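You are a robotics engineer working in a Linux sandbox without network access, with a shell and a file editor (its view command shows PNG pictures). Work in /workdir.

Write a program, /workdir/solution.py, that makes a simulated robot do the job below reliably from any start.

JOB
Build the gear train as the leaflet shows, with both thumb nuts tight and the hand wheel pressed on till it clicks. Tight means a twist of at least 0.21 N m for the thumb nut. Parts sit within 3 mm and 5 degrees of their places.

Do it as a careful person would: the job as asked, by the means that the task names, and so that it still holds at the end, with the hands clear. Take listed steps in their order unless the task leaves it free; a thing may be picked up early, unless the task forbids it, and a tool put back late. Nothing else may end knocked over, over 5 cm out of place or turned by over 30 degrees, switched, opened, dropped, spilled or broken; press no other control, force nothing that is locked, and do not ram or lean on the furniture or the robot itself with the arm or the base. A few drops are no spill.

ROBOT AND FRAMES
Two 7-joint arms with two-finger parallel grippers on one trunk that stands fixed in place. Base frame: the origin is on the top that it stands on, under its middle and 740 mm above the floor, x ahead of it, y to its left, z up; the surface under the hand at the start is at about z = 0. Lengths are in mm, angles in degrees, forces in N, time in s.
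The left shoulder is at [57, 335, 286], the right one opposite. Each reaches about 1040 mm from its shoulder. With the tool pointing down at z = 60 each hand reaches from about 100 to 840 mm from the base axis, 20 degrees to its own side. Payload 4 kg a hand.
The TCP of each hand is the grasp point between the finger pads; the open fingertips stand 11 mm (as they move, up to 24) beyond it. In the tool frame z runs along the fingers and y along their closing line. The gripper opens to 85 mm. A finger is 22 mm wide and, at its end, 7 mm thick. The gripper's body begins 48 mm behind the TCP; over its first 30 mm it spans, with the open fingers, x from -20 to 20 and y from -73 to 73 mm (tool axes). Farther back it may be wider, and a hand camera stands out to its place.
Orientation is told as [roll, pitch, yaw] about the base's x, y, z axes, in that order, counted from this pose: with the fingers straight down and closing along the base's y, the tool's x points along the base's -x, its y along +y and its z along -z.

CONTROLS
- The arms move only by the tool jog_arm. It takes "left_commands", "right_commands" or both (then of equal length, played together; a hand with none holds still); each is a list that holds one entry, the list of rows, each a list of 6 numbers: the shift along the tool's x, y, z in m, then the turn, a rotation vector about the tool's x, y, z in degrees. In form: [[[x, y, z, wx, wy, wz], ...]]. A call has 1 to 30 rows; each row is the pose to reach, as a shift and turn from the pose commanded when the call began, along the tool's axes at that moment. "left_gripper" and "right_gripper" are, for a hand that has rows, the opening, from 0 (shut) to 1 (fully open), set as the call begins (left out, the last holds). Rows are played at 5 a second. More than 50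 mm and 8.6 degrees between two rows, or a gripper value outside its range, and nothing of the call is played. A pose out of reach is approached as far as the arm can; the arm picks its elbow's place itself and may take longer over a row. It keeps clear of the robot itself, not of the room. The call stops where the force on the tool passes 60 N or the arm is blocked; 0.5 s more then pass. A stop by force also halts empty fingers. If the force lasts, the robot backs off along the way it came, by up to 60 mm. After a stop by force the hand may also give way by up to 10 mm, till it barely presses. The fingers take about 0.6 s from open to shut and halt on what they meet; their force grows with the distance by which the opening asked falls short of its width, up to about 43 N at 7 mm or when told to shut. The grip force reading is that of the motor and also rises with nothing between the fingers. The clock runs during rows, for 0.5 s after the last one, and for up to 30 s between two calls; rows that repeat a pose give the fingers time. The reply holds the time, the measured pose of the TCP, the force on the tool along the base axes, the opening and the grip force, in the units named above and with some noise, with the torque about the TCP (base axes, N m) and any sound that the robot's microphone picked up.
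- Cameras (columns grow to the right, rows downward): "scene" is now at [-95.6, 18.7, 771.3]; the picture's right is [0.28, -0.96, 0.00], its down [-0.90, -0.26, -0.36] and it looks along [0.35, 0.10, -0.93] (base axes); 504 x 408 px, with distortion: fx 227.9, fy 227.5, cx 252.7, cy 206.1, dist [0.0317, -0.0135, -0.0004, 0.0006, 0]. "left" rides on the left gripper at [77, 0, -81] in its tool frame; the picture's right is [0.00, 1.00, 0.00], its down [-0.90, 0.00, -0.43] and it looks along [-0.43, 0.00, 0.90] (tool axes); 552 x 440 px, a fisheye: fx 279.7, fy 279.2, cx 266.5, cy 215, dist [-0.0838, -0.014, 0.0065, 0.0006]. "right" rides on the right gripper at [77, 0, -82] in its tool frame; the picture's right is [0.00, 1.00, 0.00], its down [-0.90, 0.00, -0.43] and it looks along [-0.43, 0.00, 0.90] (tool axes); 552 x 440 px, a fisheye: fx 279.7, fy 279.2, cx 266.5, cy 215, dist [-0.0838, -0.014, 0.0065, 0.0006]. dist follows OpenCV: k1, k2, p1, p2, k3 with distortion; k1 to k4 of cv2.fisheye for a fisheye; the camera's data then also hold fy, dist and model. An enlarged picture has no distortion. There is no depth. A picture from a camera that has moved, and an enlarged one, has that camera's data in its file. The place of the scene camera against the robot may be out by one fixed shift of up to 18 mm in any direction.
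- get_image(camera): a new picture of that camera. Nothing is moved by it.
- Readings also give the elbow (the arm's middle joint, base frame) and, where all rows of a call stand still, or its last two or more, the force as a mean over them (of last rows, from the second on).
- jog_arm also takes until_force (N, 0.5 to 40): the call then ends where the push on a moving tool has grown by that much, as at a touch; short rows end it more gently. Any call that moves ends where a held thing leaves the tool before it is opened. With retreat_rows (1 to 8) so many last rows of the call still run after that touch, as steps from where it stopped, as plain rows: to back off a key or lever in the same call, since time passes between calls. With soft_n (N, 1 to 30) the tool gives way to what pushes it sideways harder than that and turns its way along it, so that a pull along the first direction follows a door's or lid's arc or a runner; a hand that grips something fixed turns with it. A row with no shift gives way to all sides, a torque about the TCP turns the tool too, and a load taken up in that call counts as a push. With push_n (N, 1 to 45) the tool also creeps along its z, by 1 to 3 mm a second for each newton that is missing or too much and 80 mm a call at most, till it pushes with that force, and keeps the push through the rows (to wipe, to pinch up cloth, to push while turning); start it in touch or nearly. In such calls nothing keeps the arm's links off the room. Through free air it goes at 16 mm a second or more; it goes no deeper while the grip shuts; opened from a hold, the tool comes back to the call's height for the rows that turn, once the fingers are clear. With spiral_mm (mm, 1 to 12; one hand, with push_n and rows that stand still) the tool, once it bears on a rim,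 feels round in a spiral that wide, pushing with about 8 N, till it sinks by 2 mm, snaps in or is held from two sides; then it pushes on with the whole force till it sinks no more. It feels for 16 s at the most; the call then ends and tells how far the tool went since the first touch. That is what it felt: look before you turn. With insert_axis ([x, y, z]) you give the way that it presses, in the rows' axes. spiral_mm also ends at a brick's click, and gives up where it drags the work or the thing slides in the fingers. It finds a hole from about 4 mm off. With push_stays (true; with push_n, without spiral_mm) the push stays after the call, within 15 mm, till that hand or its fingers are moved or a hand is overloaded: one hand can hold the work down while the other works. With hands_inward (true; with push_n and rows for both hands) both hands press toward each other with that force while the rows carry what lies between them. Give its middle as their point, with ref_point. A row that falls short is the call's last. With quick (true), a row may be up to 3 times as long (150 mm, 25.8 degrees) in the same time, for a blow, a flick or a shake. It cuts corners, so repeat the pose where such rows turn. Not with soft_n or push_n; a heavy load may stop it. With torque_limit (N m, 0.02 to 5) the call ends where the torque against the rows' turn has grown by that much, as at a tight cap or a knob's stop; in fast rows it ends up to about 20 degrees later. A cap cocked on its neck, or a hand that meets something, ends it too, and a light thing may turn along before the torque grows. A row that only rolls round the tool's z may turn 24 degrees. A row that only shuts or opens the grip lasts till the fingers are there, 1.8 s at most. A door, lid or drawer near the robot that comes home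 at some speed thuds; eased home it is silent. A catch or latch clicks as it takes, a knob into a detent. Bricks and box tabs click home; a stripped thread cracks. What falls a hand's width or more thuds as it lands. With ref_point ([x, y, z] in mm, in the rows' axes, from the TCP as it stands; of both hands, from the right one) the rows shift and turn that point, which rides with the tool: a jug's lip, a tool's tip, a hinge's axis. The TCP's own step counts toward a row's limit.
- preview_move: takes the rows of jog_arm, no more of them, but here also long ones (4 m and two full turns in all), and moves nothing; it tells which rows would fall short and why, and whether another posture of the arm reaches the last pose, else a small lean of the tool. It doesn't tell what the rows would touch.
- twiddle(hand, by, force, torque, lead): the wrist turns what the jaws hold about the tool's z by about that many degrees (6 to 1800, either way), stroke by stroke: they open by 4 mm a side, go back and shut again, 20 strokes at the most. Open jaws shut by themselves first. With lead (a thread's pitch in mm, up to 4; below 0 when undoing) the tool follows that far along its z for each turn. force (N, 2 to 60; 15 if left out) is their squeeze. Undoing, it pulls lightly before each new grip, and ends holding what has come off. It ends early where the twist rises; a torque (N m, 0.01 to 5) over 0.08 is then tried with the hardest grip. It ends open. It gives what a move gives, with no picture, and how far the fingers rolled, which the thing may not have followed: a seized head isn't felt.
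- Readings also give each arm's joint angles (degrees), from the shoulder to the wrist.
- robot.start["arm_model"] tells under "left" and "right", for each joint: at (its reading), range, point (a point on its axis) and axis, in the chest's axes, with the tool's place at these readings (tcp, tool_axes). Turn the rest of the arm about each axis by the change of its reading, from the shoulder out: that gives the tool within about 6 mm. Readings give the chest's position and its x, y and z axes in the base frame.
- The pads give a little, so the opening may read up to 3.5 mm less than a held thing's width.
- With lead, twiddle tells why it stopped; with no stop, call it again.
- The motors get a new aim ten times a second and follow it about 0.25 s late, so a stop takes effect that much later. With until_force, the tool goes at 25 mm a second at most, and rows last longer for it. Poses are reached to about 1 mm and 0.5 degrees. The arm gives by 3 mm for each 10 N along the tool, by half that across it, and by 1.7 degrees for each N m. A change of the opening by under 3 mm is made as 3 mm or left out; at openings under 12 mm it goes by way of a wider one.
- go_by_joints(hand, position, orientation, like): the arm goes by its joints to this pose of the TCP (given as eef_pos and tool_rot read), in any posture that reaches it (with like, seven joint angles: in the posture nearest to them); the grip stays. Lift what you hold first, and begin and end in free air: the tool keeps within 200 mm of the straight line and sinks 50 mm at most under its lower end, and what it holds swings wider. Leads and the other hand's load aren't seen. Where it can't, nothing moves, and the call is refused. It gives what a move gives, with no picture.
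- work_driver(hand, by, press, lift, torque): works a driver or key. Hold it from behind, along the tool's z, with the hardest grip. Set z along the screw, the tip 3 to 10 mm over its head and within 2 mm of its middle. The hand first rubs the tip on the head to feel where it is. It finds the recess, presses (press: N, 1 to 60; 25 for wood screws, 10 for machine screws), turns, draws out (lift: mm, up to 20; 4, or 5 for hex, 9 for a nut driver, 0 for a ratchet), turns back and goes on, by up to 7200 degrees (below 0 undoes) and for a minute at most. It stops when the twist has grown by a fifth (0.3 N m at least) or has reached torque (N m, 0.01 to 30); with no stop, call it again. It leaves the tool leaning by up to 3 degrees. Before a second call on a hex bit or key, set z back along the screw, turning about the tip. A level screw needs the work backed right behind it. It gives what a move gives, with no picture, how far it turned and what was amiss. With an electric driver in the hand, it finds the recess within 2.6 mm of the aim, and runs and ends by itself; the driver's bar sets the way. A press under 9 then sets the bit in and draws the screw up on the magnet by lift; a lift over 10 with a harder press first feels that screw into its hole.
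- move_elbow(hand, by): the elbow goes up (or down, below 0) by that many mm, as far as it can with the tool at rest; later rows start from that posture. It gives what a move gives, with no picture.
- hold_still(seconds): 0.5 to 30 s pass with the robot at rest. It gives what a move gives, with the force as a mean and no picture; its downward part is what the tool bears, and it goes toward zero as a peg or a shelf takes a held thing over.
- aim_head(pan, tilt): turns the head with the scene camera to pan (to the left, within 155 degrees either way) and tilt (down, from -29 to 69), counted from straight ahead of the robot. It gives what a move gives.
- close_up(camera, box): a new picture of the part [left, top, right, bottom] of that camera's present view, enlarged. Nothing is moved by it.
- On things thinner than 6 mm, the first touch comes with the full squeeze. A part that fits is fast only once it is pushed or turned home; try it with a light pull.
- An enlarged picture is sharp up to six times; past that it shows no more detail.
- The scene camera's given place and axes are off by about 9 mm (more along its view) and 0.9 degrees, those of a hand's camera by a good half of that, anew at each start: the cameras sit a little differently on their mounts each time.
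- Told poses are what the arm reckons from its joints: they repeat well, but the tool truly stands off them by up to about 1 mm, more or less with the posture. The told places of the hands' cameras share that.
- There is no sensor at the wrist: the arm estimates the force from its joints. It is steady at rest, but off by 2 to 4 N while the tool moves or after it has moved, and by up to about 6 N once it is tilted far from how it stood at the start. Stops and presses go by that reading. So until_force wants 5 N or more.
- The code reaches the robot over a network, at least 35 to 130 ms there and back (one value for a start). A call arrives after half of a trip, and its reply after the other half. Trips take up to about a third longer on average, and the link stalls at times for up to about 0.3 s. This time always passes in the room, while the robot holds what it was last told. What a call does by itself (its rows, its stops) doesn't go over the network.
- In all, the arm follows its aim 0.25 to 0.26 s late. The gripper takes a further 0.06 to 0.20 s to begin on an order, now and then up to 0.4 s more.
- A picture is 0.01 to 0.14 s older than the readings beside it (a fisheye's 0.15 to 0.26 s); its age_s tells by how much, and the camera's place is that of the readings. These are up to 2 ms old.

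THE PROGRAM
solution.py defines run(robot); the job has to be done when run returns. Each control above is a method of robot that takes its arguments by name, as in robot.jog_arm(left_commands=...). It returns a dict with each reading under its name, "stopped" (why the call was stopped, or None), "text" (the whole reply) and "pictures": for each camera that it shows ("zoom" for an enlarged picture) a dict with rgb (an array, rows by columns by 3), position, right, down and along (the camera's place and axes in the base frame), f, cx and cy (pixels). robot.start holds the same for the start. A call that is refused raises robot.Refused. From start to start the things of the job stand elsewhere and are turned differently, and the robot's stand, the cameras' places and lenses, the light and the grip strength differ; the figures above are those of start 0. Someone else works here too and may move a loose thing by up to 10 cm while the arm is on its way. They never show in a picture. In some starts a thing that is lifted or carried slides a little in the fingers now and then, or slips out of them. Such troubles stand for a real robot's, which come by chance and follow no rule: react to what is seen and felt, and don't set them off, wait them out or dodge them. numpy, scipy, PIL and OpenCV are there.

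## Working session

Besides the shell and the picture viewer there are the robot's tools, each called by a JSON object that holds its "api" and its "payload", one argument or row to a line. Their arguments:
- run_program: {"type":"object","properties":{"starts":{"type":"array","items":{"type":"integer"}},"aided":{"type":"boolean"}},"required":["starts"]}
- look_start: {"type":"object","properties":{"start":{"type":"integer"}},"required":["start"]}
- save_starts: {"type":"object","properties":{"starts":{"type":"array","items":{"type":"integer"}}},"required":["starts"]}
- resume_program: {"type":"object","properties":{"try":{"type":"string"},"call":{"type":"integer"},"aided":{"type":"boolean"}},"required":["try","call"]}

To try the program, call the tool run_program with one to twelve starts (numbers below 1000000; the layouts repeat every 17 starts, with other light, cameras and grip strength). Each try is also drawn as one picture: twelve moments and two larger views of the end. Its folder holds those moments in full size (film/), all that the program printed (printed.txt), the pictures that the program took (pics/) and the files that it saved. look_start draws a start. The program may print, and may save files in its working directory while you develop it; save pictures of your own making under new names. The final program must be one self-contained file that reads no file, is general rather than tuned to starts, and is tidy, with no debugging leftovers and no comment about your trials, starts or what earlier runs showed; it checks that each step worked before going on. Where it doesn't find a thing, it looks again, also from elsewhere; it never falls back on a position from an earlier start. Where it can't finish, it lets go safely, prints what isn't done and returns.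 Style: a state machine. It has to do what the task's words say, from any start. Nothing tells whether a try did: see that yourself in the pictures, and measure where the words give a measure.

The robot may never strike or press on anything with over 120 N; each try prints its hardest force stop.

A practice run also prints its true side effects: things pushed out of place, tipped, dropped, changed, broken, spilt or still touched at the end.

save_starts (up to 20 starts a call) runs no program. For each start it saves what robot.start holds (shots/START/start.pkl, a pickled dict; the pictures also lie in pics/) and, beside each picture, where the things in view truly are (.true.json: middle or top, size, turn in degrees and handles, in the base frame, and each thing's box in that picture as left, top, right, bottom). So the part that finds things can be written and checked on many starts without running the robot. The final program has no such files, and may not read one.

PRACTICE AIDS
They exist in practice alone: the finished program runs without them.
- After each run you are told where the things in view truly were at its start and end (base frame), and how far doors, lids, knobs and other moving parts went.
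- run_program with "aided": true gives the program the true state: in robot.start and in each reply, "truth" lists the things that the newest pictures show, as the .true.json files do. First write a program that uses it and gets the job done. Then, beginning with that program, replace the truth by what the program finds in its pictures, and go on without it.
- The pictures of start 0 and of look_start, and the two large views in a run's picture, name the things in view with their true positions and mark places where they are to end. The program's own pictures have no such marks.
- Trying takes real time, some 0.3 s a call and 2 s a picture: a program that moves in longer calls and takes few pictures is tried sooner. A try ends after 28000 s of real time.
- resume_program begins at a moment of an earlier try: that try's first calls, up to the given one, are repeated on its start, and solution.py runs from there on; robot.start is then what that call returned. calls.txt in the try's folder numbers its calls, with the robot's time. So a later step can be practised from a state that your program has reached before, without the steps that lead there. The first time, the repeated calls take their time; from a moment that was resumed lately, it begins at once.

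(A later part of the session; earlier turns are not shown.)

```bash
cd /workdir; cat src/50_plan.py
```

```text
# ---------------------------------------------------------------------------- planning

FINGER_ROOM = 16.0          # how much wider than a part the fingers open
TIGHT_ROOM = 7.0            # the same, where the part lies close to something
FINGER_GAP = 1.8            # between the fingertips and what a part stands on
CARRY_HEIGHT = 98.0         # of a carried part's lowest point
UPRIGHT_LEANS = (0, 10, -10, 20, -20, 30, -30, 38, -38)
LEAN_RANGE = (-44.0, 60.0)  # beyond it the camera or the wrist comes too near the table


def across(radius):
    """The opening of fingers that hold a round section, which may have teeth."""
    return 2 * TEETH_OUT * radius - 1


@dataclass(frozen=True)
class Hold:
    """Where and how the fingers take a part."""

    heading: float
    lean: float
    level: float        # along the part's axis, from its foot
    width: float
    room: float = FINGER_ROOM
    aside: float = 0.0  # off that axis, toward the heading
    rise: float = 0.0

    @classmethod
    def usual(cls, part, heading, lean=0.0, room=FINGER_ROOM):
        """An upright part is held by its hub, a toppled one where it is widest."""
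        if not part.toppled:
            return cls(heading, lean, part.kind.grip, part.kind.width, room)
        radius, bottom, top = max(part.kind.profile)
        return cls(heading, lean, (bottom + top) / 2, across(radius), room)

    @property
    def opening(self):
        return self.width + self.room

    def turn(self, part):
        """From the hand's heading to the part's yaw, in whole quarter turns."""
        if part.directed:
            return 90 * round(wrap(part.yaw - self.heading) / 90)
        return 180 if self.lean > 0 else 0

    def upright_lean(self, part):
        """The lean at which the hand has the part as nearly upright as it can."""
        return float(np.clip(self.lean + direction(self.turn(part))[0] * part.tilt, *LEAN_RANGE))

    def rights(self, part):
        """Whether that stands the part up, or at least lays it from its head on its side."""
        tilt_left = abs(part.tilt) - abs(self.upright_lean(part) - self.lean)
        return tilt_left < (90 if part.tilt > 150 else part.kind.safe_tilt)

    def pose(self, arm, part):
        heading = part.yaw - self.turn(part) if part.directed else self.heading
        axes = attitude((0, 0, 0, heading, self.lean))
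        dip = PAD_HALF_WIDTH * axes[2, 0]   # of the pads' low corner under their middle
        tips = part.place(self.aside * direction(heading - part.yaw) + self.level * UP)
        if part.toppled:
            tips += 7.0 * axes[:, 2]
        else:
            tips += abs(dip) * UP + 0.9 * dip * direction(heading)
        floor = 0.0 if part.kind is BRIDGE else part.bottom
        tips[2] = max(tips[2], floor + FINGER_GAP + abs(dip)) + self.rise
        return arm.wound(tips - finger_reach(self.width) * axes[:, 2], heading, self.lean)


class Grip:
    """How a part sits in a hand that took it at a pose, and at what lean it is put down."""

    def __init__(self, arm, part, hold, pose):
        self.arm, self.part, self.hold, self.start = arm, part, hold, pose
        self.turn = hold.turn(part)
        self.sense, endwise, _ = direction(self.turn).round()
        self.foot = (part.foot - pose[:3]) @ attitude(pose) * (1, abs(endwise), 1)
        self.lean = pose[4] + hold.rights(part) * (hold.upright_lean(part) - hold.lean)

    def tilt_at(self, lean):
        return self.part.tilt - self.sense * (lean - self.start[4])

    def part_at(self, pose):
        return Part(self.part.kind, pose[:3] + attitude(pose) @ self.foot, pose[3] + self.turn,
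                    self.tilt_at(pose[4]))

    def pose_for(self, foot, heading):
        position = foot - attitude((0, 0, 0, heading, self.lean)) @ self.foot
        return self.arm.wound(position, heading, self.lean)

    def lifted(self, pose, bottom=CARRY_HEIGHT):
        return at_height(pose, pose[2] + bottom - self.part_at(pose).bottom)

    def standing(self, spot, heading):
        """The lowest pose over a spot that the part and the fingers allow."""
        pose = self.pose_for(spot, heading)
        pose[:2] += (spot - self.part_at(pose).middle)[:2]
        pose, axes = self.lifted(pose, spot[2]), attitude(pose)
        corner = finger_reach(self.hold.width) * axes[2, 2] - PAD_HALF_WIDTH * abs(axes[2, 0])
        return at_height(pose, max(pose[2], FINGER_GAP - corner))

    @property
    def body(self):
        held = self.part_at(self.start).points[::2]
        held = (held - self.start[:3]) @ attitude(self.start)
        return np.vstack([hand_spheres(self.hold.width), np.c_[held, np.full(len(held), 2.0)]])


@dataclass
class Plan:
    arm: Arm
    hold: Hold
    goal_heading: float
    spot: np.ndarray = None     # where the part is set down on its way; None: on its pin


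def room_at(arm, pose, opening, blocks):
    """The room that the open hand has on its way down to a pose; below 0 if it has none."""
    way = subdivide([at_height(pose, TRAVEL_HEIGHT + 20), pose], 20.0, 8.0)
    if arm.wrist_turn(pose) > WRIST_TURN_LIMIT or not arm.in_range(way):
        return -math.inf
    body = hand_spheres(opening)
    if clearance([block((0, 0), 0, 1e4)], body[body[:, 3] > 12], pose) < 2:
        return -math.inf
    return clearance(blocks, body, way)


class Planner:
    """Chooses the arm and the hold, and a free spot where no hold leads straight to the pin."""

    def __init__(self, bench):
        self.bench = bench
        self.tried = []     # poses that this step has used: a second attempt prefers others

    def cost(self, arm, pose, opening, blocks):
        """How strained, cramped or stale a pose is; endless where the hand has no room."""
        room = room_at(arm, pose, opening, blocks)
        repeats = sum(np.all(np.abs(pose - old) < (6, 6, 4, 25, 7)) for old in self.tried)
        return arm.wrist_turn(pose) / 15 - min(room, 14.0) + 10 * repeats if room > 0 else math.inf

    def headings(self, part):
        if part.directed:
            return [part.yaw, part.yaw + 180]
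        return self.bench.plate[3] + np.arange(0, 360, 15)

    def usual_holds(self, part, leans, room=FINGER_ROOM):
        return [Hold.usual(part, heading, lean, room)
                for lean in leans for heading in self.headings(part)]

    def odd_holds(self, part):
        """Holds that get a part out of a tight place: off its middle, higher up, end to end."""
        kind = part.kind
        plain = [hold for room in (FINGER_ROOM, TIGHT_ROOM)
                 for hold in self.usual_holds(part, (0, 18, -18, 36, -36), room)]
        if not part.toppled:
            asides = range(-90, 91, 15) if kind is BRIDGE else (-6, -3, 0, 3, 6)
            return [replace(hold, aside=aside, rise=rise) for hold in plain for aside in asides
                    for rise in (0, 5) if hold.room == TIGHT_ROOM]
        holds = [replace(hold, level=level, width=across(radius), rise=rise)
                 for hold in plain for radius, bottom, top in kind.profile
                 for level in np.linspace(bottom - 3, top + 3, 5) for rise in (0, 3)]
        if abs(abs(part.tilt) - 90) < 15:
            holds += [replace(hold, heading=hold.heading + 90, level=kind.height / 2,
                              width=kind.height, aside=aside, rise=rise)
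                      for hold in plain for aside in range(-8, 9, 2) for rise in (0, 6)]
        return holds

    def righting_holds(self, part):
        leans = np.linspace(*LEAN_RANGE, 27) if part.fallen else UPRIGHT_LEANS
        return [hold for hold in self.usual_holds(part, leans) if hold.rights(part)]

    def obstacles(self, part, width, room):
        """What is in the way of the fingers, with the wider sections of a toppled part."""
        own = [piece for piece, (radius, _, _) in zip(part_blocks(part, 1), part.kind.profile)
               if part.toppled and across(radius) > width]
        return np.array(self.bench.blocks(part, tight=room < FINGER_ROOM) + own)

    def grips(self, arm, part, holds):
        """Those of the holds that the hand has room for, the easiest first."""
        obstacles, usual = functools.cache(self.obstacles), Hold.usual(part, 0)

        def cost(grip):
            hold = grip.hold
            oddness = (abs(hold.level - usual.level) + abs(hold.aside)) / 5 + hold.rise / 2
            leaning = max(abs(hold.lean), abs(grip.lean)) / (4 if part.fallen else 1)
            return (self.cost(arm, grip.start, hold.opening, obstacles(part, hold.width, hold.room))
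                    + oddness + leaning + abs(grip.tilt_at(grip.lean)) - hold.room)

        return cheapest([Grip(arm, part, hold, hold.pose(arm, part)) for hold in holds], cost)

    def seat_poses(self, arm, step):
        """The clear poses for holding a part on its pin, with the fingers across the row."""
        seated = Part(step.kind, to_base(arm.plate, (step.station, 0, step.let_go)), arm.plate[3])
        poses = [Hold.usual(seated, seated.yaw + turn).pose(arm, seated) for turn in (0, 180)]
        opening, blocks = step.kind.width + FINGER_ROOM, self.bench.standing_blocks()
        return cheapest(poses, lambda pose: self.cost(arm, pose, opening, blocks))

    def free_spots(self, part, step):
        """Places for a part from which some arm can take it straight to its pin."""
        bench = self.bench
        blocks = bench.blocks(without=part)
        placers = [arm for arm in bench.arms if self.seat_poses(arm, step)]
        posts = [(0, 0)] + [arm.shoulder for arm in bench.arms]

        def cost(spot):
            there = Part(part.kind, spot, bench.plate[3])
            room = clearances(blocks, there.points).min()
            handy = any(arm.in_range(Hold.usual(there, 0).pose(arm, there), spare=35)
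                        for arm in placers)
            aside = min(distance(spot, post) for post in posts)
            if room < 22 or not handy or aside < 165 or not bench.is_table(spot):
                return math.inf
            repeats = sum(distance(spot, old) < 50 for old in self.tried)
            return (distance(spot, part.foot) / 10 + distance(spot, bench.plate) / 20
                    + 10 * repeats - min(room, 50))

        spots = to_base(bench.plate, grid(range(-330, 331, 30), range(-240, 121, 30)))
        return cheapest(spots, cost)

    def can_right(self, part, blocks):
        """Whether a hand can stand the part up, once it has settled on the table."""
        tilt = min((0, *part.kind.falls), key=lambda tilt: abs(tilt - part.tilt))
        part = part.moved(0 * UP, tilt=tilt - part.tilt)
        part = part.moved(-part.bottom * UP)
        return any(room_at(arm, hold.pose(arm, part), hold.opening, blocks) > 8
                   for hold in self.righting_holds(part) for arm in self.bench.arms)

    def releases(self, grip, spots):
        """The spots where the hand can set the part down, each with its pose there.

        A part that stays toppled is laid so that it can be stood up next.
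        """
        blocks, opening = self.bench.blocks(without=grip.part), grip.hold.width + FINGER_ROOM
        turns = [-grip.turn] if grip.part.kind is BRIDGE else range(0, 360, 20)
        for spot in spots:
            poses = [grip.standing(spot, self.bench.plate[3] + turn) for turn in turns]
            for pose in cheapest(poses, lambda pose: self.cost(grip.arm, pose, opening, blocks)):
                if grip.hold.rights(grip.part) or self.can_right(grip.part_at(pose), blocks):
                    yield spot, pose
                    break

    def way_to_grasp(self, grip):
        arm, grasp = grip.arm, grip.start
        self.bench.give_way_to(arm)
        arm.raise_elbow()
        hover = at_height(grasp, max(TRAVEL_HEIGHT, grip.lifted(grasp)[2]))
        ways = self.bench.routes(arm, arm.pose, hover, hand_spheres(grip.hold.opening))
        return next((way for way in itertools.islice(ways, 2) if arm.reaches([*way, grasp])), None)

    def leads_on(self, grip, there, goal):
        """Whether the arm, having gone that way to the grasp, can carry the part to the goal."""
        lifted = grip.lifted(grip.start)
        carries = self.bench.routes(grip.arm, lifted, grip.lifted(goal), grip.body, grip.part)
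        return any(grip.arm.reaches([*there, lifted, *carry, goal])
                   for carry in itertools.islice(carries, 2))

    def straight_to_pin(self, arm, part, step, holds):
        goals = [] if part.fallen else self.seat_poses(arm, step)
        for grip in self.grips(arm, part, holds)[:6] if goals else []:
            there = self.way_to_grasp(grip)
            for goal in goals if there else []:
                reversed_bridge = abs(wrap(grip.part_at(goal).yaw - arm.plate[3])) > 90
                if part.kind is BRIDGE and reversed_bridge:
                    continue
                if self.leads_on(grip, there, goal):
                    return Plan(arm, grip.hold, goal[3])
        return None

    def by_way_of_spot(self, arm, part, step, holds):
        attitudes = {}
        for grip in self.grips(arm, part, holds):
            attitudes.setdefault((grip.hold.heading, grip.hold.lean), grip)
        spots = self.free_spots(part, step)[:40] if attitudes else []
        for grip in itertools.islice(attitudes.values(), 30):
            there = self.way_to_grasp(grip)
            releases = self.releases(grip, spots if there else [])
            for spot, goal in itertools.islice(releases, 0, 9, 3):
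                if self.leads_on(grip, there, goal):
                    return Plan(arm, grip.hold, goal[3], spot)
        return None

    def plan(self, part, step):
        pin = to_base(self.bench.plate, (step.station, 0, 0))

        def strain(arm):
            reaches = [distance(point, arm.shoulder) for point in (part.foot, pin)]
            return max(abs(reach - EASY_REACH) for reach in reaches) + 40 * arm.parked

        ways = ((self.straight_to_pin, self.usual_holds(part, (0,))),
                (self.straight_to_pin, self.usual_holds(part, (0,), TIGHT_ROOM)),
                (self.by_way_of_spot, self.righting_holds(part)),
                (self.by_way_of_spot, self.odd_holds(part)))
        for (way, holds), arm in itertools.product(ways, cheapest(self.bench.arms, strain)):
            plan = way(arm, part, step, holds)
            if plan:
                return plan
        raise Setback(f"no arm can take the {part.kind.name}")
```

```bash
cd /workdir; cat src/60_eyes.py
```

```text
# ---------------------------------------------------------------------------- finding things

GOOD_MATCH = 0.9            # of an outline with a patch, from which a part is plainly seen
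FAIR_MATCH = 0.68
MOSTLY = 0.6                # of a part has to be in sight for it to be judged
SHADES = {SPACER: (1.0, math.inf), PILLAR: (0.0, 0.62)}     # of colourless parts on the grey plate
UNDERSIDES = {NUT: 6.3, WHEEL: 1.5}     # the radius at which the brass neck or the bore shows
HEAD_TILT = 66.0
TILES = grid((90, 440), (-390, 0, 390))     # the middles of the head camera's enlarged pictures
TILE_HALF = (210.0, 230.0)
DARK = ("grey", "black")
NOT_WHITE = ("wood", *DARK)
PLATE_PATTERN = (
    (DARK, grid(range(-115, 116, 23), (-35, 0, 35), PLATE_TOP)),
    (("wood",), rectangle(np.add(PLATE_HALF, 12), 0, 8)),
    (("white", "blue"), grid(range(-100, 101, 20), [STAND_OFFSET], STAND_TOP + 6)))
BRIDGE_PATTERN = (      # about the middle of its ring
    (("blue",), disc((0, 0, 0), 8.5, 12)),
    (("white",), grid(range(-160, 55, 12), (-8, 8))),
    (NOT_WHITE, grid(range(-160, 55, 12), (-19, 19))))
ROUND_PLATE = rectangle((165, 100), PLATE_TOP, 5) + (0, 28, 0)
LEAFLET_SLOPE = np.array([(1, 0, 0), (0, *LEAFLET_RIDGE), (0, 0, 0)])
LEAFLET_FACE = grid((-LEAFLET_HALF_WIDTH, LEAFLET_HALF_WIDTH), (0, 1)) @ LEAFLET_SLOPE
LEAFLET_PATTERN = (
    (("white",), (rectangle((200, 0.47), 0, 15) + (0, 0.5, 0)) @ LEAFLET_SLOPE),
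    (("white", "grey"), grid(range(-180, 181, 30), (0.1, 0.2, 0.5, 0.8)) @ LEAFLET_SLOPE),
    (("wood",), (rectangle((224, 0.54), 0, 15) + (0, 0.5, 0)) @ LEAFLET_SLOPE))


def rated(sights, part):
    quality = np.mean([sight.agreement(part.colours, part.solids) for sight in sights])
    return replace(part, quality=quality)


def best_of(parts):
    return max(parts, key=lambda part: part.quality)


def clearly_better(part, usual):
    return part.quality > usual.quality + np.clip((1 - usual.quality) / 2, 0.015, 0.06)


def refined(sights, part, freely=False):
    """The part laid onto its outline; freely, also in its height and its tilt."""
    def changed(changes):
        return part.moved(changes[:3], *changes[3:])

    turns = part.directed
    spreads = np.array([10, 10, 8 * freely, 15 * turns, 8 * turns * freely]) + 0.01
    changes = fit(sights, part.colours, lambda changes: changed(changes).solids, spreads,
                  (10, 6, 6, 6))
    return rated(sights, changed(changes))


def lies(kind, tilts):
    """The ways in which a round part may lie at these tilts, on a level of height 0."""
    for tilt, yaw in itertools.product(tilts, range(0, 360, 20)):
        part = Part(kind, np.zeros(3), yaw, tilt)
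        if part.directed or yaw == 0:
            yield part.moved(-part.middle * (1, 1, 0) - part.bottom * UP)


def likeliest(sights, parts, freely=False):
    """Of the ways that a part may lie, the first, unless another matches clearly better."""
    first = refined(sights, parts[0], freely)
    if first.quality > GOOD_MATCH and len(sights) == 1:
        return first
    likely = cheapest(parts[1:], lambda part: -rated(sights, part).quality)[:3]
    best = best_of(refined(sights, part, freely) for part in likely)
    return best if best.fallen and clearly_better(best, first) else first


def bridge_at(sights, pixel, z):
    """The bridge at a height, with its blue ring at a pixel of the first sight."""
    place = sights[0].on_level([pixel], z + BRIDGE.height)
    ring, _ = sights[0].match(BRIDGE_PATTERN, place, range(0, 360, 2))
    foot = to_base(ring, (-BRIDGE_RING, 0, -BRIDGE.height))
    return rated(sights, refined(sights[:1], Part(BRIDGE, foot, ring[3])))


def sighted(sights, part):
    """Where the lines of sight through the patches nearest to a part meet."""
    weights, sums = 0.001 * np.eye(3), 0.001 * part.middle
    for sight in sights:
        seen = [sight.on_level(pixel, part.middle[2])
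                for pixel, area in sight.patches(part.kind.colours, part.middle[2])
                if area > part.kind.radius ** 2]
        for point in sorted(seen, key=lambda point: distance(point, part.middle))[:1]:
            ray = (point - sight.position) / np.linalg.norm(point - sight.position)
            across = np.eye(3) - np.outer(ray, ray)
            weights, sums = weights + across, sums + across @ point
    return np.linalg.solve(weights, sums)


def contrast(sight, image, part, first, second):
    """How bright an image is at some points of a part's top, against some others."""
    image, top = cv2.blur(np.float32(image), (3, 3)), part.kind.height * UP
    pixels = (sight.project(part.place(points + top)) for points in (first, second))
    first, second = (np.median(sight.sample(image, some)) + 5 for some in pixels)
    return first / second


def shade(sight, part):
    """How bright the top of a part is against what shows beside it."""
    return contrast(sight, sight.rgb.mean(2), part, disc((0, 0, 0), part.kind.radius - 1.5, 48),
                    grid((-6, 0, 6), (-16, 16)))


def shows_underside(sights, part):
    """A nut or the wheel has much the same outline on its head, but is less red near its axis."""
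    part = refined(sights, part, freely=True)
    rings = [disc((0, 0, 0), radius) for radius in (UNDERSIDES[part.kind], part.kind.radius - 2.5)]
    return np.median([contrast(sight, sight.rgb[..., 0], part, *rings) for sight in sights]) < 0.82


def register(sights, plate, mount, spreads):
    """The camera's mount and the plate's placement that best explain sights of the plate.

    The spreads are those of the camera's place, of its axes and of the plate's place.
    """
    def placement(changes):
        return plate + np.insert(changes[6:], 2, 0)

    def outline(changes):
        for sight in sights:
            sight.remount(mount + changes[:6])
        return [to_base(placement(changes), slab(PLATE_HALF, 4, PLATE_TOP, 9))]

    spreads = np.repeat(spreads, 3) * np.r_[np.ones(8), 0.2] + 0.001
    changes = fit(sights, DARK, outline, spreads, (18, 12, 8, 4, 2, 1.5, 1))
    return mount + changes[:6], placement(changes)


def near(sight, pattern, rough, name):
    """A thing's placement, in a closer sight than the one that gave its rough placement."""
    places = rough[:3] + grid(range(-36, 37, 3), range(-36, 37, 3))
    placement, score = sight.match(pattern, places, rough[3] + np.arange(-9, 10, 1.5))
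    if score < 0.3:
        raise Setback(f"the {name} is not to be seen")
    return placement


class Eyes:
    """Finds things in the cameras' pictures, and keeps the bench up to date."""

    def __init__(self, link, bench):
        self.link, self.bench = link, bench
        self.mount = np.zeros(6)    # of the head's camera
        self.whole = None           # its whole view
        self.woods = {name: wood_colour(picture["rgb"])
                      for name, picture in link.robot.start["pictures"].items()}

    def sight(self, camera, picture, mount):
        """A picture sorted by colour, against the table's colour in it or in the one before."""
        self.woods[camera] = wood_colour(picture["rgb"], self.woods[camera])
        return Sight(picture, mount, self.woods[camera])

    def head_sight(self, points):
        sight = self.sight("scene", enlarge(self.link, "scene", self.whole, points), self.mount)
        return sight.without([solid for arm in self.bench.arms for solid in arm.solids])

    def hand_sight(self, arm, points):
        fingers = [(radius * BALL + centre) @ arm.axes.T + arm.position
                   for *centre, radius in hand_spheres(arm.opening) if centre[2] > -80]
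        return self.sight(arm.side, arm.picture(points), arm.mount).without(fingers, 1.5)

    # ------------------------------------------------------------------ the fixed things

    def survey(self, pan):
        self.link("aim_head", pan=pan, tilt=HEAD_TILT)
        self.link("hold_still", seconds=0.5)
        self.mount = np.zeros(6)
        picture = self.link("get_image", camera="scene")["pictures"]["scene"]
        self.whole = self.sight("scene", picture, self.mount)
        rough, _ = self.whole.match(PLATE_PATTERN, grid(range(60, 650, 12), range(-500, 501, 12)),
                                    range(0, 360, 9))
        sight = self.head_sight(to_base(rough, ROUND_PLATE))
        rough = near(sight, PLATE_PATTERN, rough, "plate")
        _, plate = register([sight], rough, self.mount, (0, 0, 10))
        self.bench.plate, self.bench.leaflet = plate, self.find_leaflet(plate)

    def find_leaflet(self, plate):
        """It stands behind the plate and faces the same way."""
        places = to_base(plate, grid(range(-252, 253, 6), range(110, 400, 6)))
        rough, _ = self.whole.match(LEAFLET_PATTERN, places, plate[3] + np.arange(-12, 13, 2))
        sight = self.head_sight(to_base(rough, LEAFLET_FACE * 1.2 - (0, 40, 0)))
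        rough = near(sight, LEAFLET_PATTERN, rough, "leaflet")

        def placement(changes):
            return rough + np.insert(changes, 2, 0)

        return placement(fit([sight], ("white",),
                             lambda changes: [to_base(placement(changes), LEAFLET_FACE)],
                             (10, 10, 2), (10, 5, 3)))

    def calibrate(self, arm, sights):
        """Finds both the plate and how the camera sits on the hand, from sights all round it."""
        if len(sights) < 3:
            raise Setback(f"the {arm.side} hand cannot look round the base plate")
        rough = [near(sight, PLATE_PATTERN, self.bench.plate, "plate") for sight in sights]
        arm.mount, arm.plate = register(sights, np.mean(rough, 0), arm.mount, (4, 0.7, 10))

    def anchor(self, plate):
        """Corrects the head's camera by the plate as the hands have found it."""
        sight = self.head_sight(to_base(self.bench.plate, ROUND_PLATE))
        shift = sight.told_axes @ (plate - self.bench.plate)[:3]
        self.mount, _ = register([sight], plate, self.mount + np.r_[shift, 0, 0, 0], (10, 0.9, 0))
        self.whole.remount(self.mount)
        self.bench.plate, self.bench.leaflet = plate, self.find_leaflet(plate)

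    # ------------------------------------------------------------------ the loose parts

    def look_round(self):
        self.bench.tiles = [self.head_sight(middle + rectangle(TILE_HALF, 0)) for middle in TILES]
        self.update(self.bench.tiles)

    def blind_spots(self):
        """The places on the table that the robot's own shoulders and trunk hide from the head."""
        eye = self.whole.position
        hiders = [arm.shoulder + 50 * UP for arm in self.bench.arms] + [BRACKET.max(0) * (1, 0, 1)]
        return [eye + (hider - eye) * eye[2] / (eye[2] - hider[2]) for hider in hiders]

    def focus(self, sight, kind, but=None):
        """The sight without the known things that could hide a part or be taken for one."""
        bench = self.bench
        solids = [solid for part in bench.parts if part is not but for solid in part.solids]
        if kind is not BRIDGE:
            solids += [solid for part in bench.mounted for solid in part.solids] + bench.pins()
        if kind is SPACER:
            solids += bench.fixtures()
        return sight.without(solids, 2.0).without(bench.scenery(), 5.0)

    def update(self, sights):
        for kind in self.bench.wanted():
            for sight in sights:
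                self.follow(sight, kind)
                self.discover(self.focus(sight, kind), kind)

    def follow(self, sight, kind):
        """Finds the known parts again, or forgets them where their places are seen empty."""
        for part in self.bench.loose(kind):
            own = self.focus(sight, kind, but=part)
            if own.share_seen(part.solids) > MOSTLY:
                self.bench.parts.remove(part)
                if part.checked or kind is BRIDGE:
                    self.take_in(own, refined([own], part))
                else:
                    self.take_in(own, self.round_part(own, kind, own.project(part.middle)))

    def discover(self, sight, kind):
        if kind is not BRIDGE:
            for pixel, area in sight.patches(kind.colours, kind.centre):
                if kind.radius ** 2 < area < 4 * kind.radius * (kind.height + kind.radius):
                    self.take_in(sight, self.round_part(sight, kind, pixel))
        elif not self.bench.loose(BRIDGE):
            for part in cheapest(list(self.bridges([sight])), lambda part: -part.quality)[:1]:
                self.take_in(sight, part)

    def take_in(self, sight, part):
        known = any(distance(other.middle, part.middle) < 12
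                    for other in self.bench.loose(part.kind))
        if (not known and part.quality > FAIR_MATCH and self.bench.holds(part.foot)
                and sight.share_seen(part.solids) > MOSTLY):
            self.bench.parts.append(part)

    def round_part(self, sight, kind, pixel):
        floor = self.bench.floor(sight.on_level(pixel, kind.centre))
        return likeliest([sight], [
            lie.moved(sight.on_level(pixel, floor + lie.middle[2]) - lie.middle)
            for lie in lies(kind, (0, *kind.falls))])

    def bridges(self, sights):
        """The bridge, at its likeliest height, for each blue patch that might be its ring."""
        for pixel, area in sights[0].patches(("blue",), STAND_TOP):
            if 120 < area < 1200:
                part = bridge_at(sights, pixel, STAND_TOP)
                if len(sights) > 1 or part.quality > 0.3 and not self.bench.rests_plainly(part):
                    part = best_of(bridge_at(sights, pixel, z) for z in range(0, 80, 15))
                yield part

    def examine(self, part, sights):
        """Finds from the first three clear sights how a part lies, and how high."""
        sights = (self.focus(sight, part.kind, but=part) for sight in sights)
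        clear = (sight for sight in sights if sight.share_seen(part.solids) > MOSTLY)
        sights = list(itertools.islice(clear, 3))
        self.bench.parts.remove(part)
        if len(sights) == 1:
            part = refined(sights, part)
        elif sights and part.kind is BRIDGE:
            part = best_of([rated(sights, part), *self.bridges(sights)])
            part = refined(sights, part, freely=True)
        elif sights:
            part = self.lying(sights, part.kind, sighted(sights, part))
        if part.quality > FAIR_MATCH:
            self.bench.parts.append(replace(part, checked=True))

    def lying(self, sights, kind, middle):
        """A round part that rests on the level, unless it is clearly propped on something."""
        falls, tilts = (0, *kind.falls), range(0, 181, 20)
        if kind in UNDERSIDES:
            order = -1 if shows_underside(sights, Part(kind, middle - kind.centre * UP)) else 1
            falls, tilts = falls[::order][:-1], tilts[::order][:-3]
        below = at_height(middle, self.bench.floor(middle))
        resting = likeliest(sights, [lie.moved(below) for lie in lies(kind, falls)])
        propped = likeliest(sights, [lie.moved(middle - lie.middle) for lie in lies(kind, tilts)],
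                            freely=True)
        sunk = clearances(self.bench.fixture_blocks(0), resting.points).min() < -3
        return propped if sunk or clearly_better(propped, resting) else resting

    def part_on_pin(self, arm, step):
        """The step's part at whatever height it sits on its pin; None if it is not there."""
        kind = step.kind
        part = Part(kind, to_base(arm.plate, (step.station, 0, step.seat)), arm.plate[3])
        sight = self.hand_sight(arm, np.concatenate([part.points, disc(part.middle, 55)]))
        if kind in SHADES:
            return part if SHADES[kind][0] < shade(sight, part) < SHADES[kind][1] else None
        part = best_of(rated([sight], part.moved(rise * UP)) for rise in range(-3, 60, 3))
        shift = fit([sight], kind.colours, lambda shift: part.moved(shift).solids,
                    (0.05, 0.05, 5), (6, 6, 6))
        part = rated([sight], part.moved(shift))
        return replace(part, checked=True) if part.quality > 0.5 else None
```

```bash
cd /workdir; cat src/70_task.py
```

```text
# ---------------------------------------------------------------------------- the job

STATES_PER_STEP = 120       # after so many states without a finished step, it gives up
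HEAD_PANS = (0, 35, -35)
SIDES = (-90, 0, 90, 135, 45, -45, -135)    # from which a hand looks at a part
LOOKOUTS = grid((-70, 130, 330, 530), range(-500, 501, 200))
MESH_TURNS = (12, -12, 6, -6, 18, 0, -15, 9, -3, 15, -9, 3)
SPIRALS = (3, 5, 8)
SLIDE = 7.0                 # by so much a part may have slid in the fingers
SNUG_TORQUE, FIRM_TORQUE = 0.3, 0.42     # N m
PRESS_FORCE = 45.0


class Builder:
    """The state machine: each state is a method that returns the next one."""

    def __init__(self, robot):
        self.link = Link(robot)
        self.arms = [Arm(self.link, side) for side in ("left", "right")]
        self.bench = Bench(self.arms)
        self.eyes = Eyes(self.link, self.bench)
        self.planner = Planner(self.bench)
        self.pans = itertools.cycle(HEAD_PANS)
        self.steps = list(STEPS)
        self.plan = None
        self.grip = None        # while a part is held
        self.begin_step()

    def begin_step(self):
        self.patience = STATES_PER_STEP
        self.part = None        # the one being worked on, as it last stood
        self.wary = False       # after a setback, a part may lie in any way
        self.at_pin = False     # from lowering the part onto its pin till the look at it there
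        self.tightened = False
        self.link.sounds.clear()
        self.planner.tried.clear()
        self.looks = self.look_elsewhere()

    @property
    def step(self):
        return self.steps[0]

    @property
    def arm(self):
        return self.plan.arm

    def run(self):
        state = self.survey
        while state and self.steps and self.patience > 0:
            self.patience -= 1
            try:
                state = state()
            except Setback as setback:
                print(f"{self.step.kind.name}: {setback}")
                self.patience -= 5
                state = self.recover
        self.finish()

    # ------------------------------------------------------------------ getting to know the bench

    def survey(self):
        for arm in self.arms:
            arm.rise(PARK_HEIGHT)
        for arm in self.arms:
            if not arm.parked:
                arm.follow(arm.swing(arm.pose, arm.rest), opening=FULL_OPENING)
                arm.park()
        self.eyes.survey(next(self.pans))
        return self.calibrate

    def calibrate(self):
        bench = self.bench
        for arm in self.arms:
            stops = bench.visit(arm, to_base(bench.plate, (0, 20, 0)), (-120, -60, 0, 60, 120))
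            self.eyes.calibrate(arm, [self.eyes.hand_sight(arm, to_base(bench.plate, ROUND_PLATE))
                                      for _ in stops])
        bench.give_way_to(None)
        self.eyes.anchor(np.mean([arm.plate for arm in self.arms], 0))
        bench.measured = True
        return self.take_stock

    def take_stock(self):
        self.bench.give_way_to(None)
        self.eyes.look_round()
        return self.find

    def candidates(self):
        return self.bench.loose(self.step.kind)

    def find(self):
        if not self.candidates():
            return self.search
        pin = to_base(self.bench.plate, (self.step.station, 0, 0))
        part = self.part = min(self.candidates(),
                               key=lambda part: distance(part.foot, pin) + 1000 * part.fallen)
        trusted = part.checked or self.bench.rests_plainly(part) and not self.wary
        return self.choose_grasp if trusted else self.examine

    def search(self):
        for _ in self.looks:
            if self.candidates():
                return self.find
        print(f"{self.step.kind.name}: it is nowhere to be seen")
        return None

    def look_elsewhere(self):
        """Looks from where the hand is, from the head, then from all over; yields after each."""
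        bench, eyes = self.bench, self.eyes
        last = [] if self.part is None else [self.part.foot * (1, 1, 0)]
        for arm, point in itertools.product(self.arms, last):
            if not arm.parked:
                yield eyes.update([eyes.hand_sight(arm, disc(point, 170))])
        bench.give_way_to(None)
        yield eyes.look_round()
        likely = last + sorted(eyes.blind_spots(), key=lambda point: distance(point, bench.plate))
        others = sorted(LOOKOUTS, key=lambda point: distance(point, [*last, bench.plate][0]))
        for point in filter(bench.holds, likely + others):
            arm = bench.handiest(point)[0]
            for _ in itertools.islice(bench.visit(arm, point, (0, 70, -70), (180.0,)), 2):
                yield eyes.update([eyes.hand_sight(arm, disc(point, 190))])

    def examine(self):
        """Finds from several sides how the part lies."""
        part, bench = self.part, self.bench
        round_it = np.concatenate([part.points, disc(part.middle, 75)])
        self.eyes.examine(part, (
            self.eyes.hand_sight(arm, round_it) for arm in bench.handiest(part.foot)
            for _ in bench.visit(arm, part.middle, SIDES, (TRAVEL_HEIGHT,))))
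        return self.find

    # ------------------------------------------------------------------ fetching a part

    def choose_grasp(self):
        self.plan = self.planner.plan(self.part, self.step)
        return self.approach

    def grasp_pose(self):
        return self.plan.hold.pose(self.arm, self.part)

    def approach(self):
        """Comes down in two stages and looks at each, since things may be moved meanwhile."""
        hold = self.plan.hold
        self.planner.tried.append(self.grasp_pose())
        self.bench.travel(self.arm, at_height(self.grasp_pose(), TRAVEL_HEIGHT),
                          opening=hold.opening)
        if not self.still_there(110):
            return self.find
        self.arm.follow([at_height(self.grasp_pose(), TRAVEL_HEIGHT - 5)])
        self.descend(max(self.part.points[:, 2].max() + 12, 48) + finger_reach(hold.width))
        if not self.still_there(75):
            self.arm.rise(TRAVEL_HEIGHT)
            return self.find
        return self.grasp

    def still_there(self, radius):
        """Looks at the part and round it; tells whether the chosen grasp still suits."""
        before, hold = self.part, self.plan.hold
        round_it = np.concatenate([before.points, disc(before.foot, radius)])
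        self.eyes.update([self.eyes.hand_sight(self.arm, round_it)])
        same = [part for part in self.candidates() if distance(part.middle, before.middle) < 25
                and abs(part.tilt - before.tilt) < 12]
        if not same:
            return False
        self.part = min(same, key=lambda part: distance(part.middle, before.middle))
        blocks = self.planner.obstacles(self.part, hold.width, hold.room)
        return room_at(self.arm, self.grasp_pose(), hold.opening, blocks) > -1

    def descend(self, z):
        if self.arm.lower(z):
            raise Setback("the fingers met something on the way down")

    def grasp(self):
        arm, part, pose = self.arm, self.part, self.grasp_pose()
        self.bench.parts.remove(part)
        arm.settle(at_height(pose, arm.position[2]))
        self.descend(pose[2])
        arm.set_opening(0)
        if not -4 < arm.opening - self.plan.hold.width < 5:
            raise Setback(f"the fingers closed to {arm.opening} mm")
        self.grip = Grip(arm, part, self.plan.hold, arm.pose)
        self.looks = self.look_elsewhere()
        if self.plan.spot is None and distance(arm.position, self.on_pin(0)) < 4:
            return self.seat
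        arm.follow([self.grip.lifted(arm.pose)], step=20)
        self.check_grip()
        return self.carry

    def holding(self):
        return self.grip is not None and self.arm.squeezing

    def check_grip(self):
        if not self.holding():
            raise Setback("it has slipped out of the fingers")
        if not -5 < self.arm.opening - self.plan.hold.width < 6:
            raise Setback("it has turned in the fingers")

    def on_pin(self, z):
        pin = to_base(self.arm.plate, (self.step.station, 0, z))
        return self.grip.pose_for(pin, self.plan.goal_heading)

    def goal(self):
        if self.plan.spot is None:
            return self.on_pin(self.step.entry + 7)
        return self.grip.standing(self.plan.spot, self.plan.goal_heading)

    def carry(self):
        self.bench.travel(self.arm, self.grip.lifted(self.goal()), self.grip.body, step=28)
        self.check_grip()
        return self.align if self.plan.spot is None else self.set_down

    def set_down(self):
        arm, pose = self.arm, self.goal()
        self.planner.tried.append(pose)
        arm.follow([self.grip.lifted(pose)])
        arm.lower(pose[2] - 2)
        if arm.position[2] > pose[2] + 18 or not self.holding():
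            raise Setback("it did not reach the table")
        self.part = self.grip.part_at(arm.pose)
        self.part.foot[2] -= self.part.bottom
        self.bench.parts.append(self.part)
        self.let_go()
        return self.find

    def let_go(self):
        self.arm.set_opening(self.plan.hold.width + FINGER_ROOM - 2)
        self.grip = None
        self.arm.rise(TRAVEL_HEIGHT)

    # ------------------------------------------------------------------ fitting it

    def align(self):
        self.arm.settle(self.goal())
        return self.seat

    def gap(self):
        """How far the held part still has to go down."""
        return self.grip.part_at(self.arm.pose).foot[2] - self.step.let_go

    def seat(self):
        """Lowers the part down its pin, feeling for the pin and for the gaps between teeth."""
        arm, step = self.arm, self.step
        self.at_pin = True
        turns, spirals = list(MESH_TURNS if step.meshes else ()), list(SPIRALS)
        while self.gap() > 3 and spirals:
            touched = arm.lower(self.on_pin(step.let_go - 2)[2])
            self.check_grip()
            maybe_on_top = touched and self.gap() + SLIDE > step.entry - step.let_go
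            if 3 < self.gap() < TOOTH_HEIGHT + 6 and turns:
                clear = arm.pose + (0, 0, 3, 0, 0)
                arm.follow([clear, np.r_[clear[:3], self.on_pin(0)[3] + turns.pop(0), clear[4]]])
            elif self.gap() > 3 or maybe_on_top:
                arm.jog([STILL] * 5, push_n=10, spiral_mm=spirals.pop(0))
        if self.gap() > step.entry - step.let_go - 2.5:
            raise Setback("it does not go onto its pin")
        if step.kind is NUT:
            return self.tighten
        self.let_go()
        return self.press if step.kind is WHEEL else self.inspect

    def tighten(self):
        """Turns the nut down, from a fresh grip if the hand is not right over the stud."""
        arm, step = self.arm, self.step
        nut = Part(NUT, to_base(arm.plate, (step.station, 0, step.let_go)))
        pose = Hold.usual(nut, self.plan.goal_heading).pose(arm, nut)
        self.grip = None
        if np.linalg.norm(arm.position - pose[:3]) > 2.5:
            arm.set_opening(NUT.width + FINGER_ROOM)
            arm.settle(pose)
        snug = any(arm.twist(1800, SNUG_TORQUE) for _ in range(5))
        self.tightened = snug and (arm.twist(90, FIRM_TORQUE) or arm.twist(720, SNUG_TORQUE))
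        self.let_go()
        return self.inspect

    def clicked(self):
        return any("snap" in sound or "click" in sound for sound in self.link.sounds)

    def press(self):
        """Pushes on the wheel with the shut fingertips till it clicks."""
        arm, step = self.arm, self.step
        top = step.seat + WHEEL.height + finger_reach(0)
        arm.set_opening(0)
        arm.settle(arm.wound(to_base(arm.plate, (step.station, 0, top + 12)), arm.pose[3]))
        arm.lower(top - 3)
        arm.jog([STILL] * 15, push_n=PRESS_FORCE)
        if not self.clicked():
            arm.jog([[0.0, 0.0, 0.001 * row, 0.0, 0.0, 0.0] for row in (1, 2, 3, 3, 3)])
        arm.jog([[0.0, 0.0, -0.008 * row, 0.0, 0.0, 0.0] for row in (1, 2, 3, 3)])
        arm.rise(TRAVEL_HEIGHT + 10)
        arm.set_opening(WHEEL.width + FINGER_ROOM)
        return self.inspect

    def inspect(self):
        step = self.step
        self.at_pin = False
        part = self.eyes.part_on_pin(self.arm, step)
        if part is None:
            raise Setback("it is not on its pin")
        fastened = {NUT: self.tightened, WHEEL: self.clicked()}.get(step.kind, True)
        if abs(part.foot[2] - step.seat) > 5 or not fastened:
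            self.bench.parts.append(part)
            raise Setback("it is not home")
        part.foot[2] = step.seat
        self.bench.mounted.append(part)
        self.steps.pop(0)
        self.begin_step()
        return self.find

    # ------------------------------------------------------------------ when things go wrong

    def recover(self):
        self.wary = True
        self.looks = self.look_elsewhere()
        if self.holding():
            return self.put_aside
        self.grip = None
        for arm in self.arms:
            if not arm.parked:
                if arm.squeezing:
                    arm.set_opening(arm.opening + TIGHT_ROOM + 3)
                arm.rise(TRAVEL_HEIGHT)
        if self.at_pin:
            return self.inspect
        return self.take_stock if self.bench.measured else self.survey

    def put_aside(self):
        """Finds a free spot for the held part, so that it can be taken afresh."""
        arm, grip, part = self.arm, self.grip, self.part
        self.at_pin = False
        arm.rise(grip.lifted(arm.pose)[2])
        spots = self.planner.free_spots(part, self.step)[:24:3] + [part.foot * (1, 1, 0)]
        for spot, pose in self.planner.releases(grip, spots):
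            if self.bench.way_to(arm, grip.lifted(pose), grip.body):
                self.plan = replace(self.plan, goal_heading=pose[3], spot=spot)
                return self.carry
        return None

    def finish(self):
        try:
            if self.holding():
                self.arm.lower(self.grip.lifted(self.arm.pose, -2)[2])
                self.let_go()
            if self.bench.plate is not None:
                self.bench.give_way_to(None)
        except Setback as setback:
            print(f"While clearing the hands: {setback}")
        if self.steps:
            print("Not done:", ", ".join(step.kind.name for step in self.steps))


def run(robot):
    Builder(robot).run()
```

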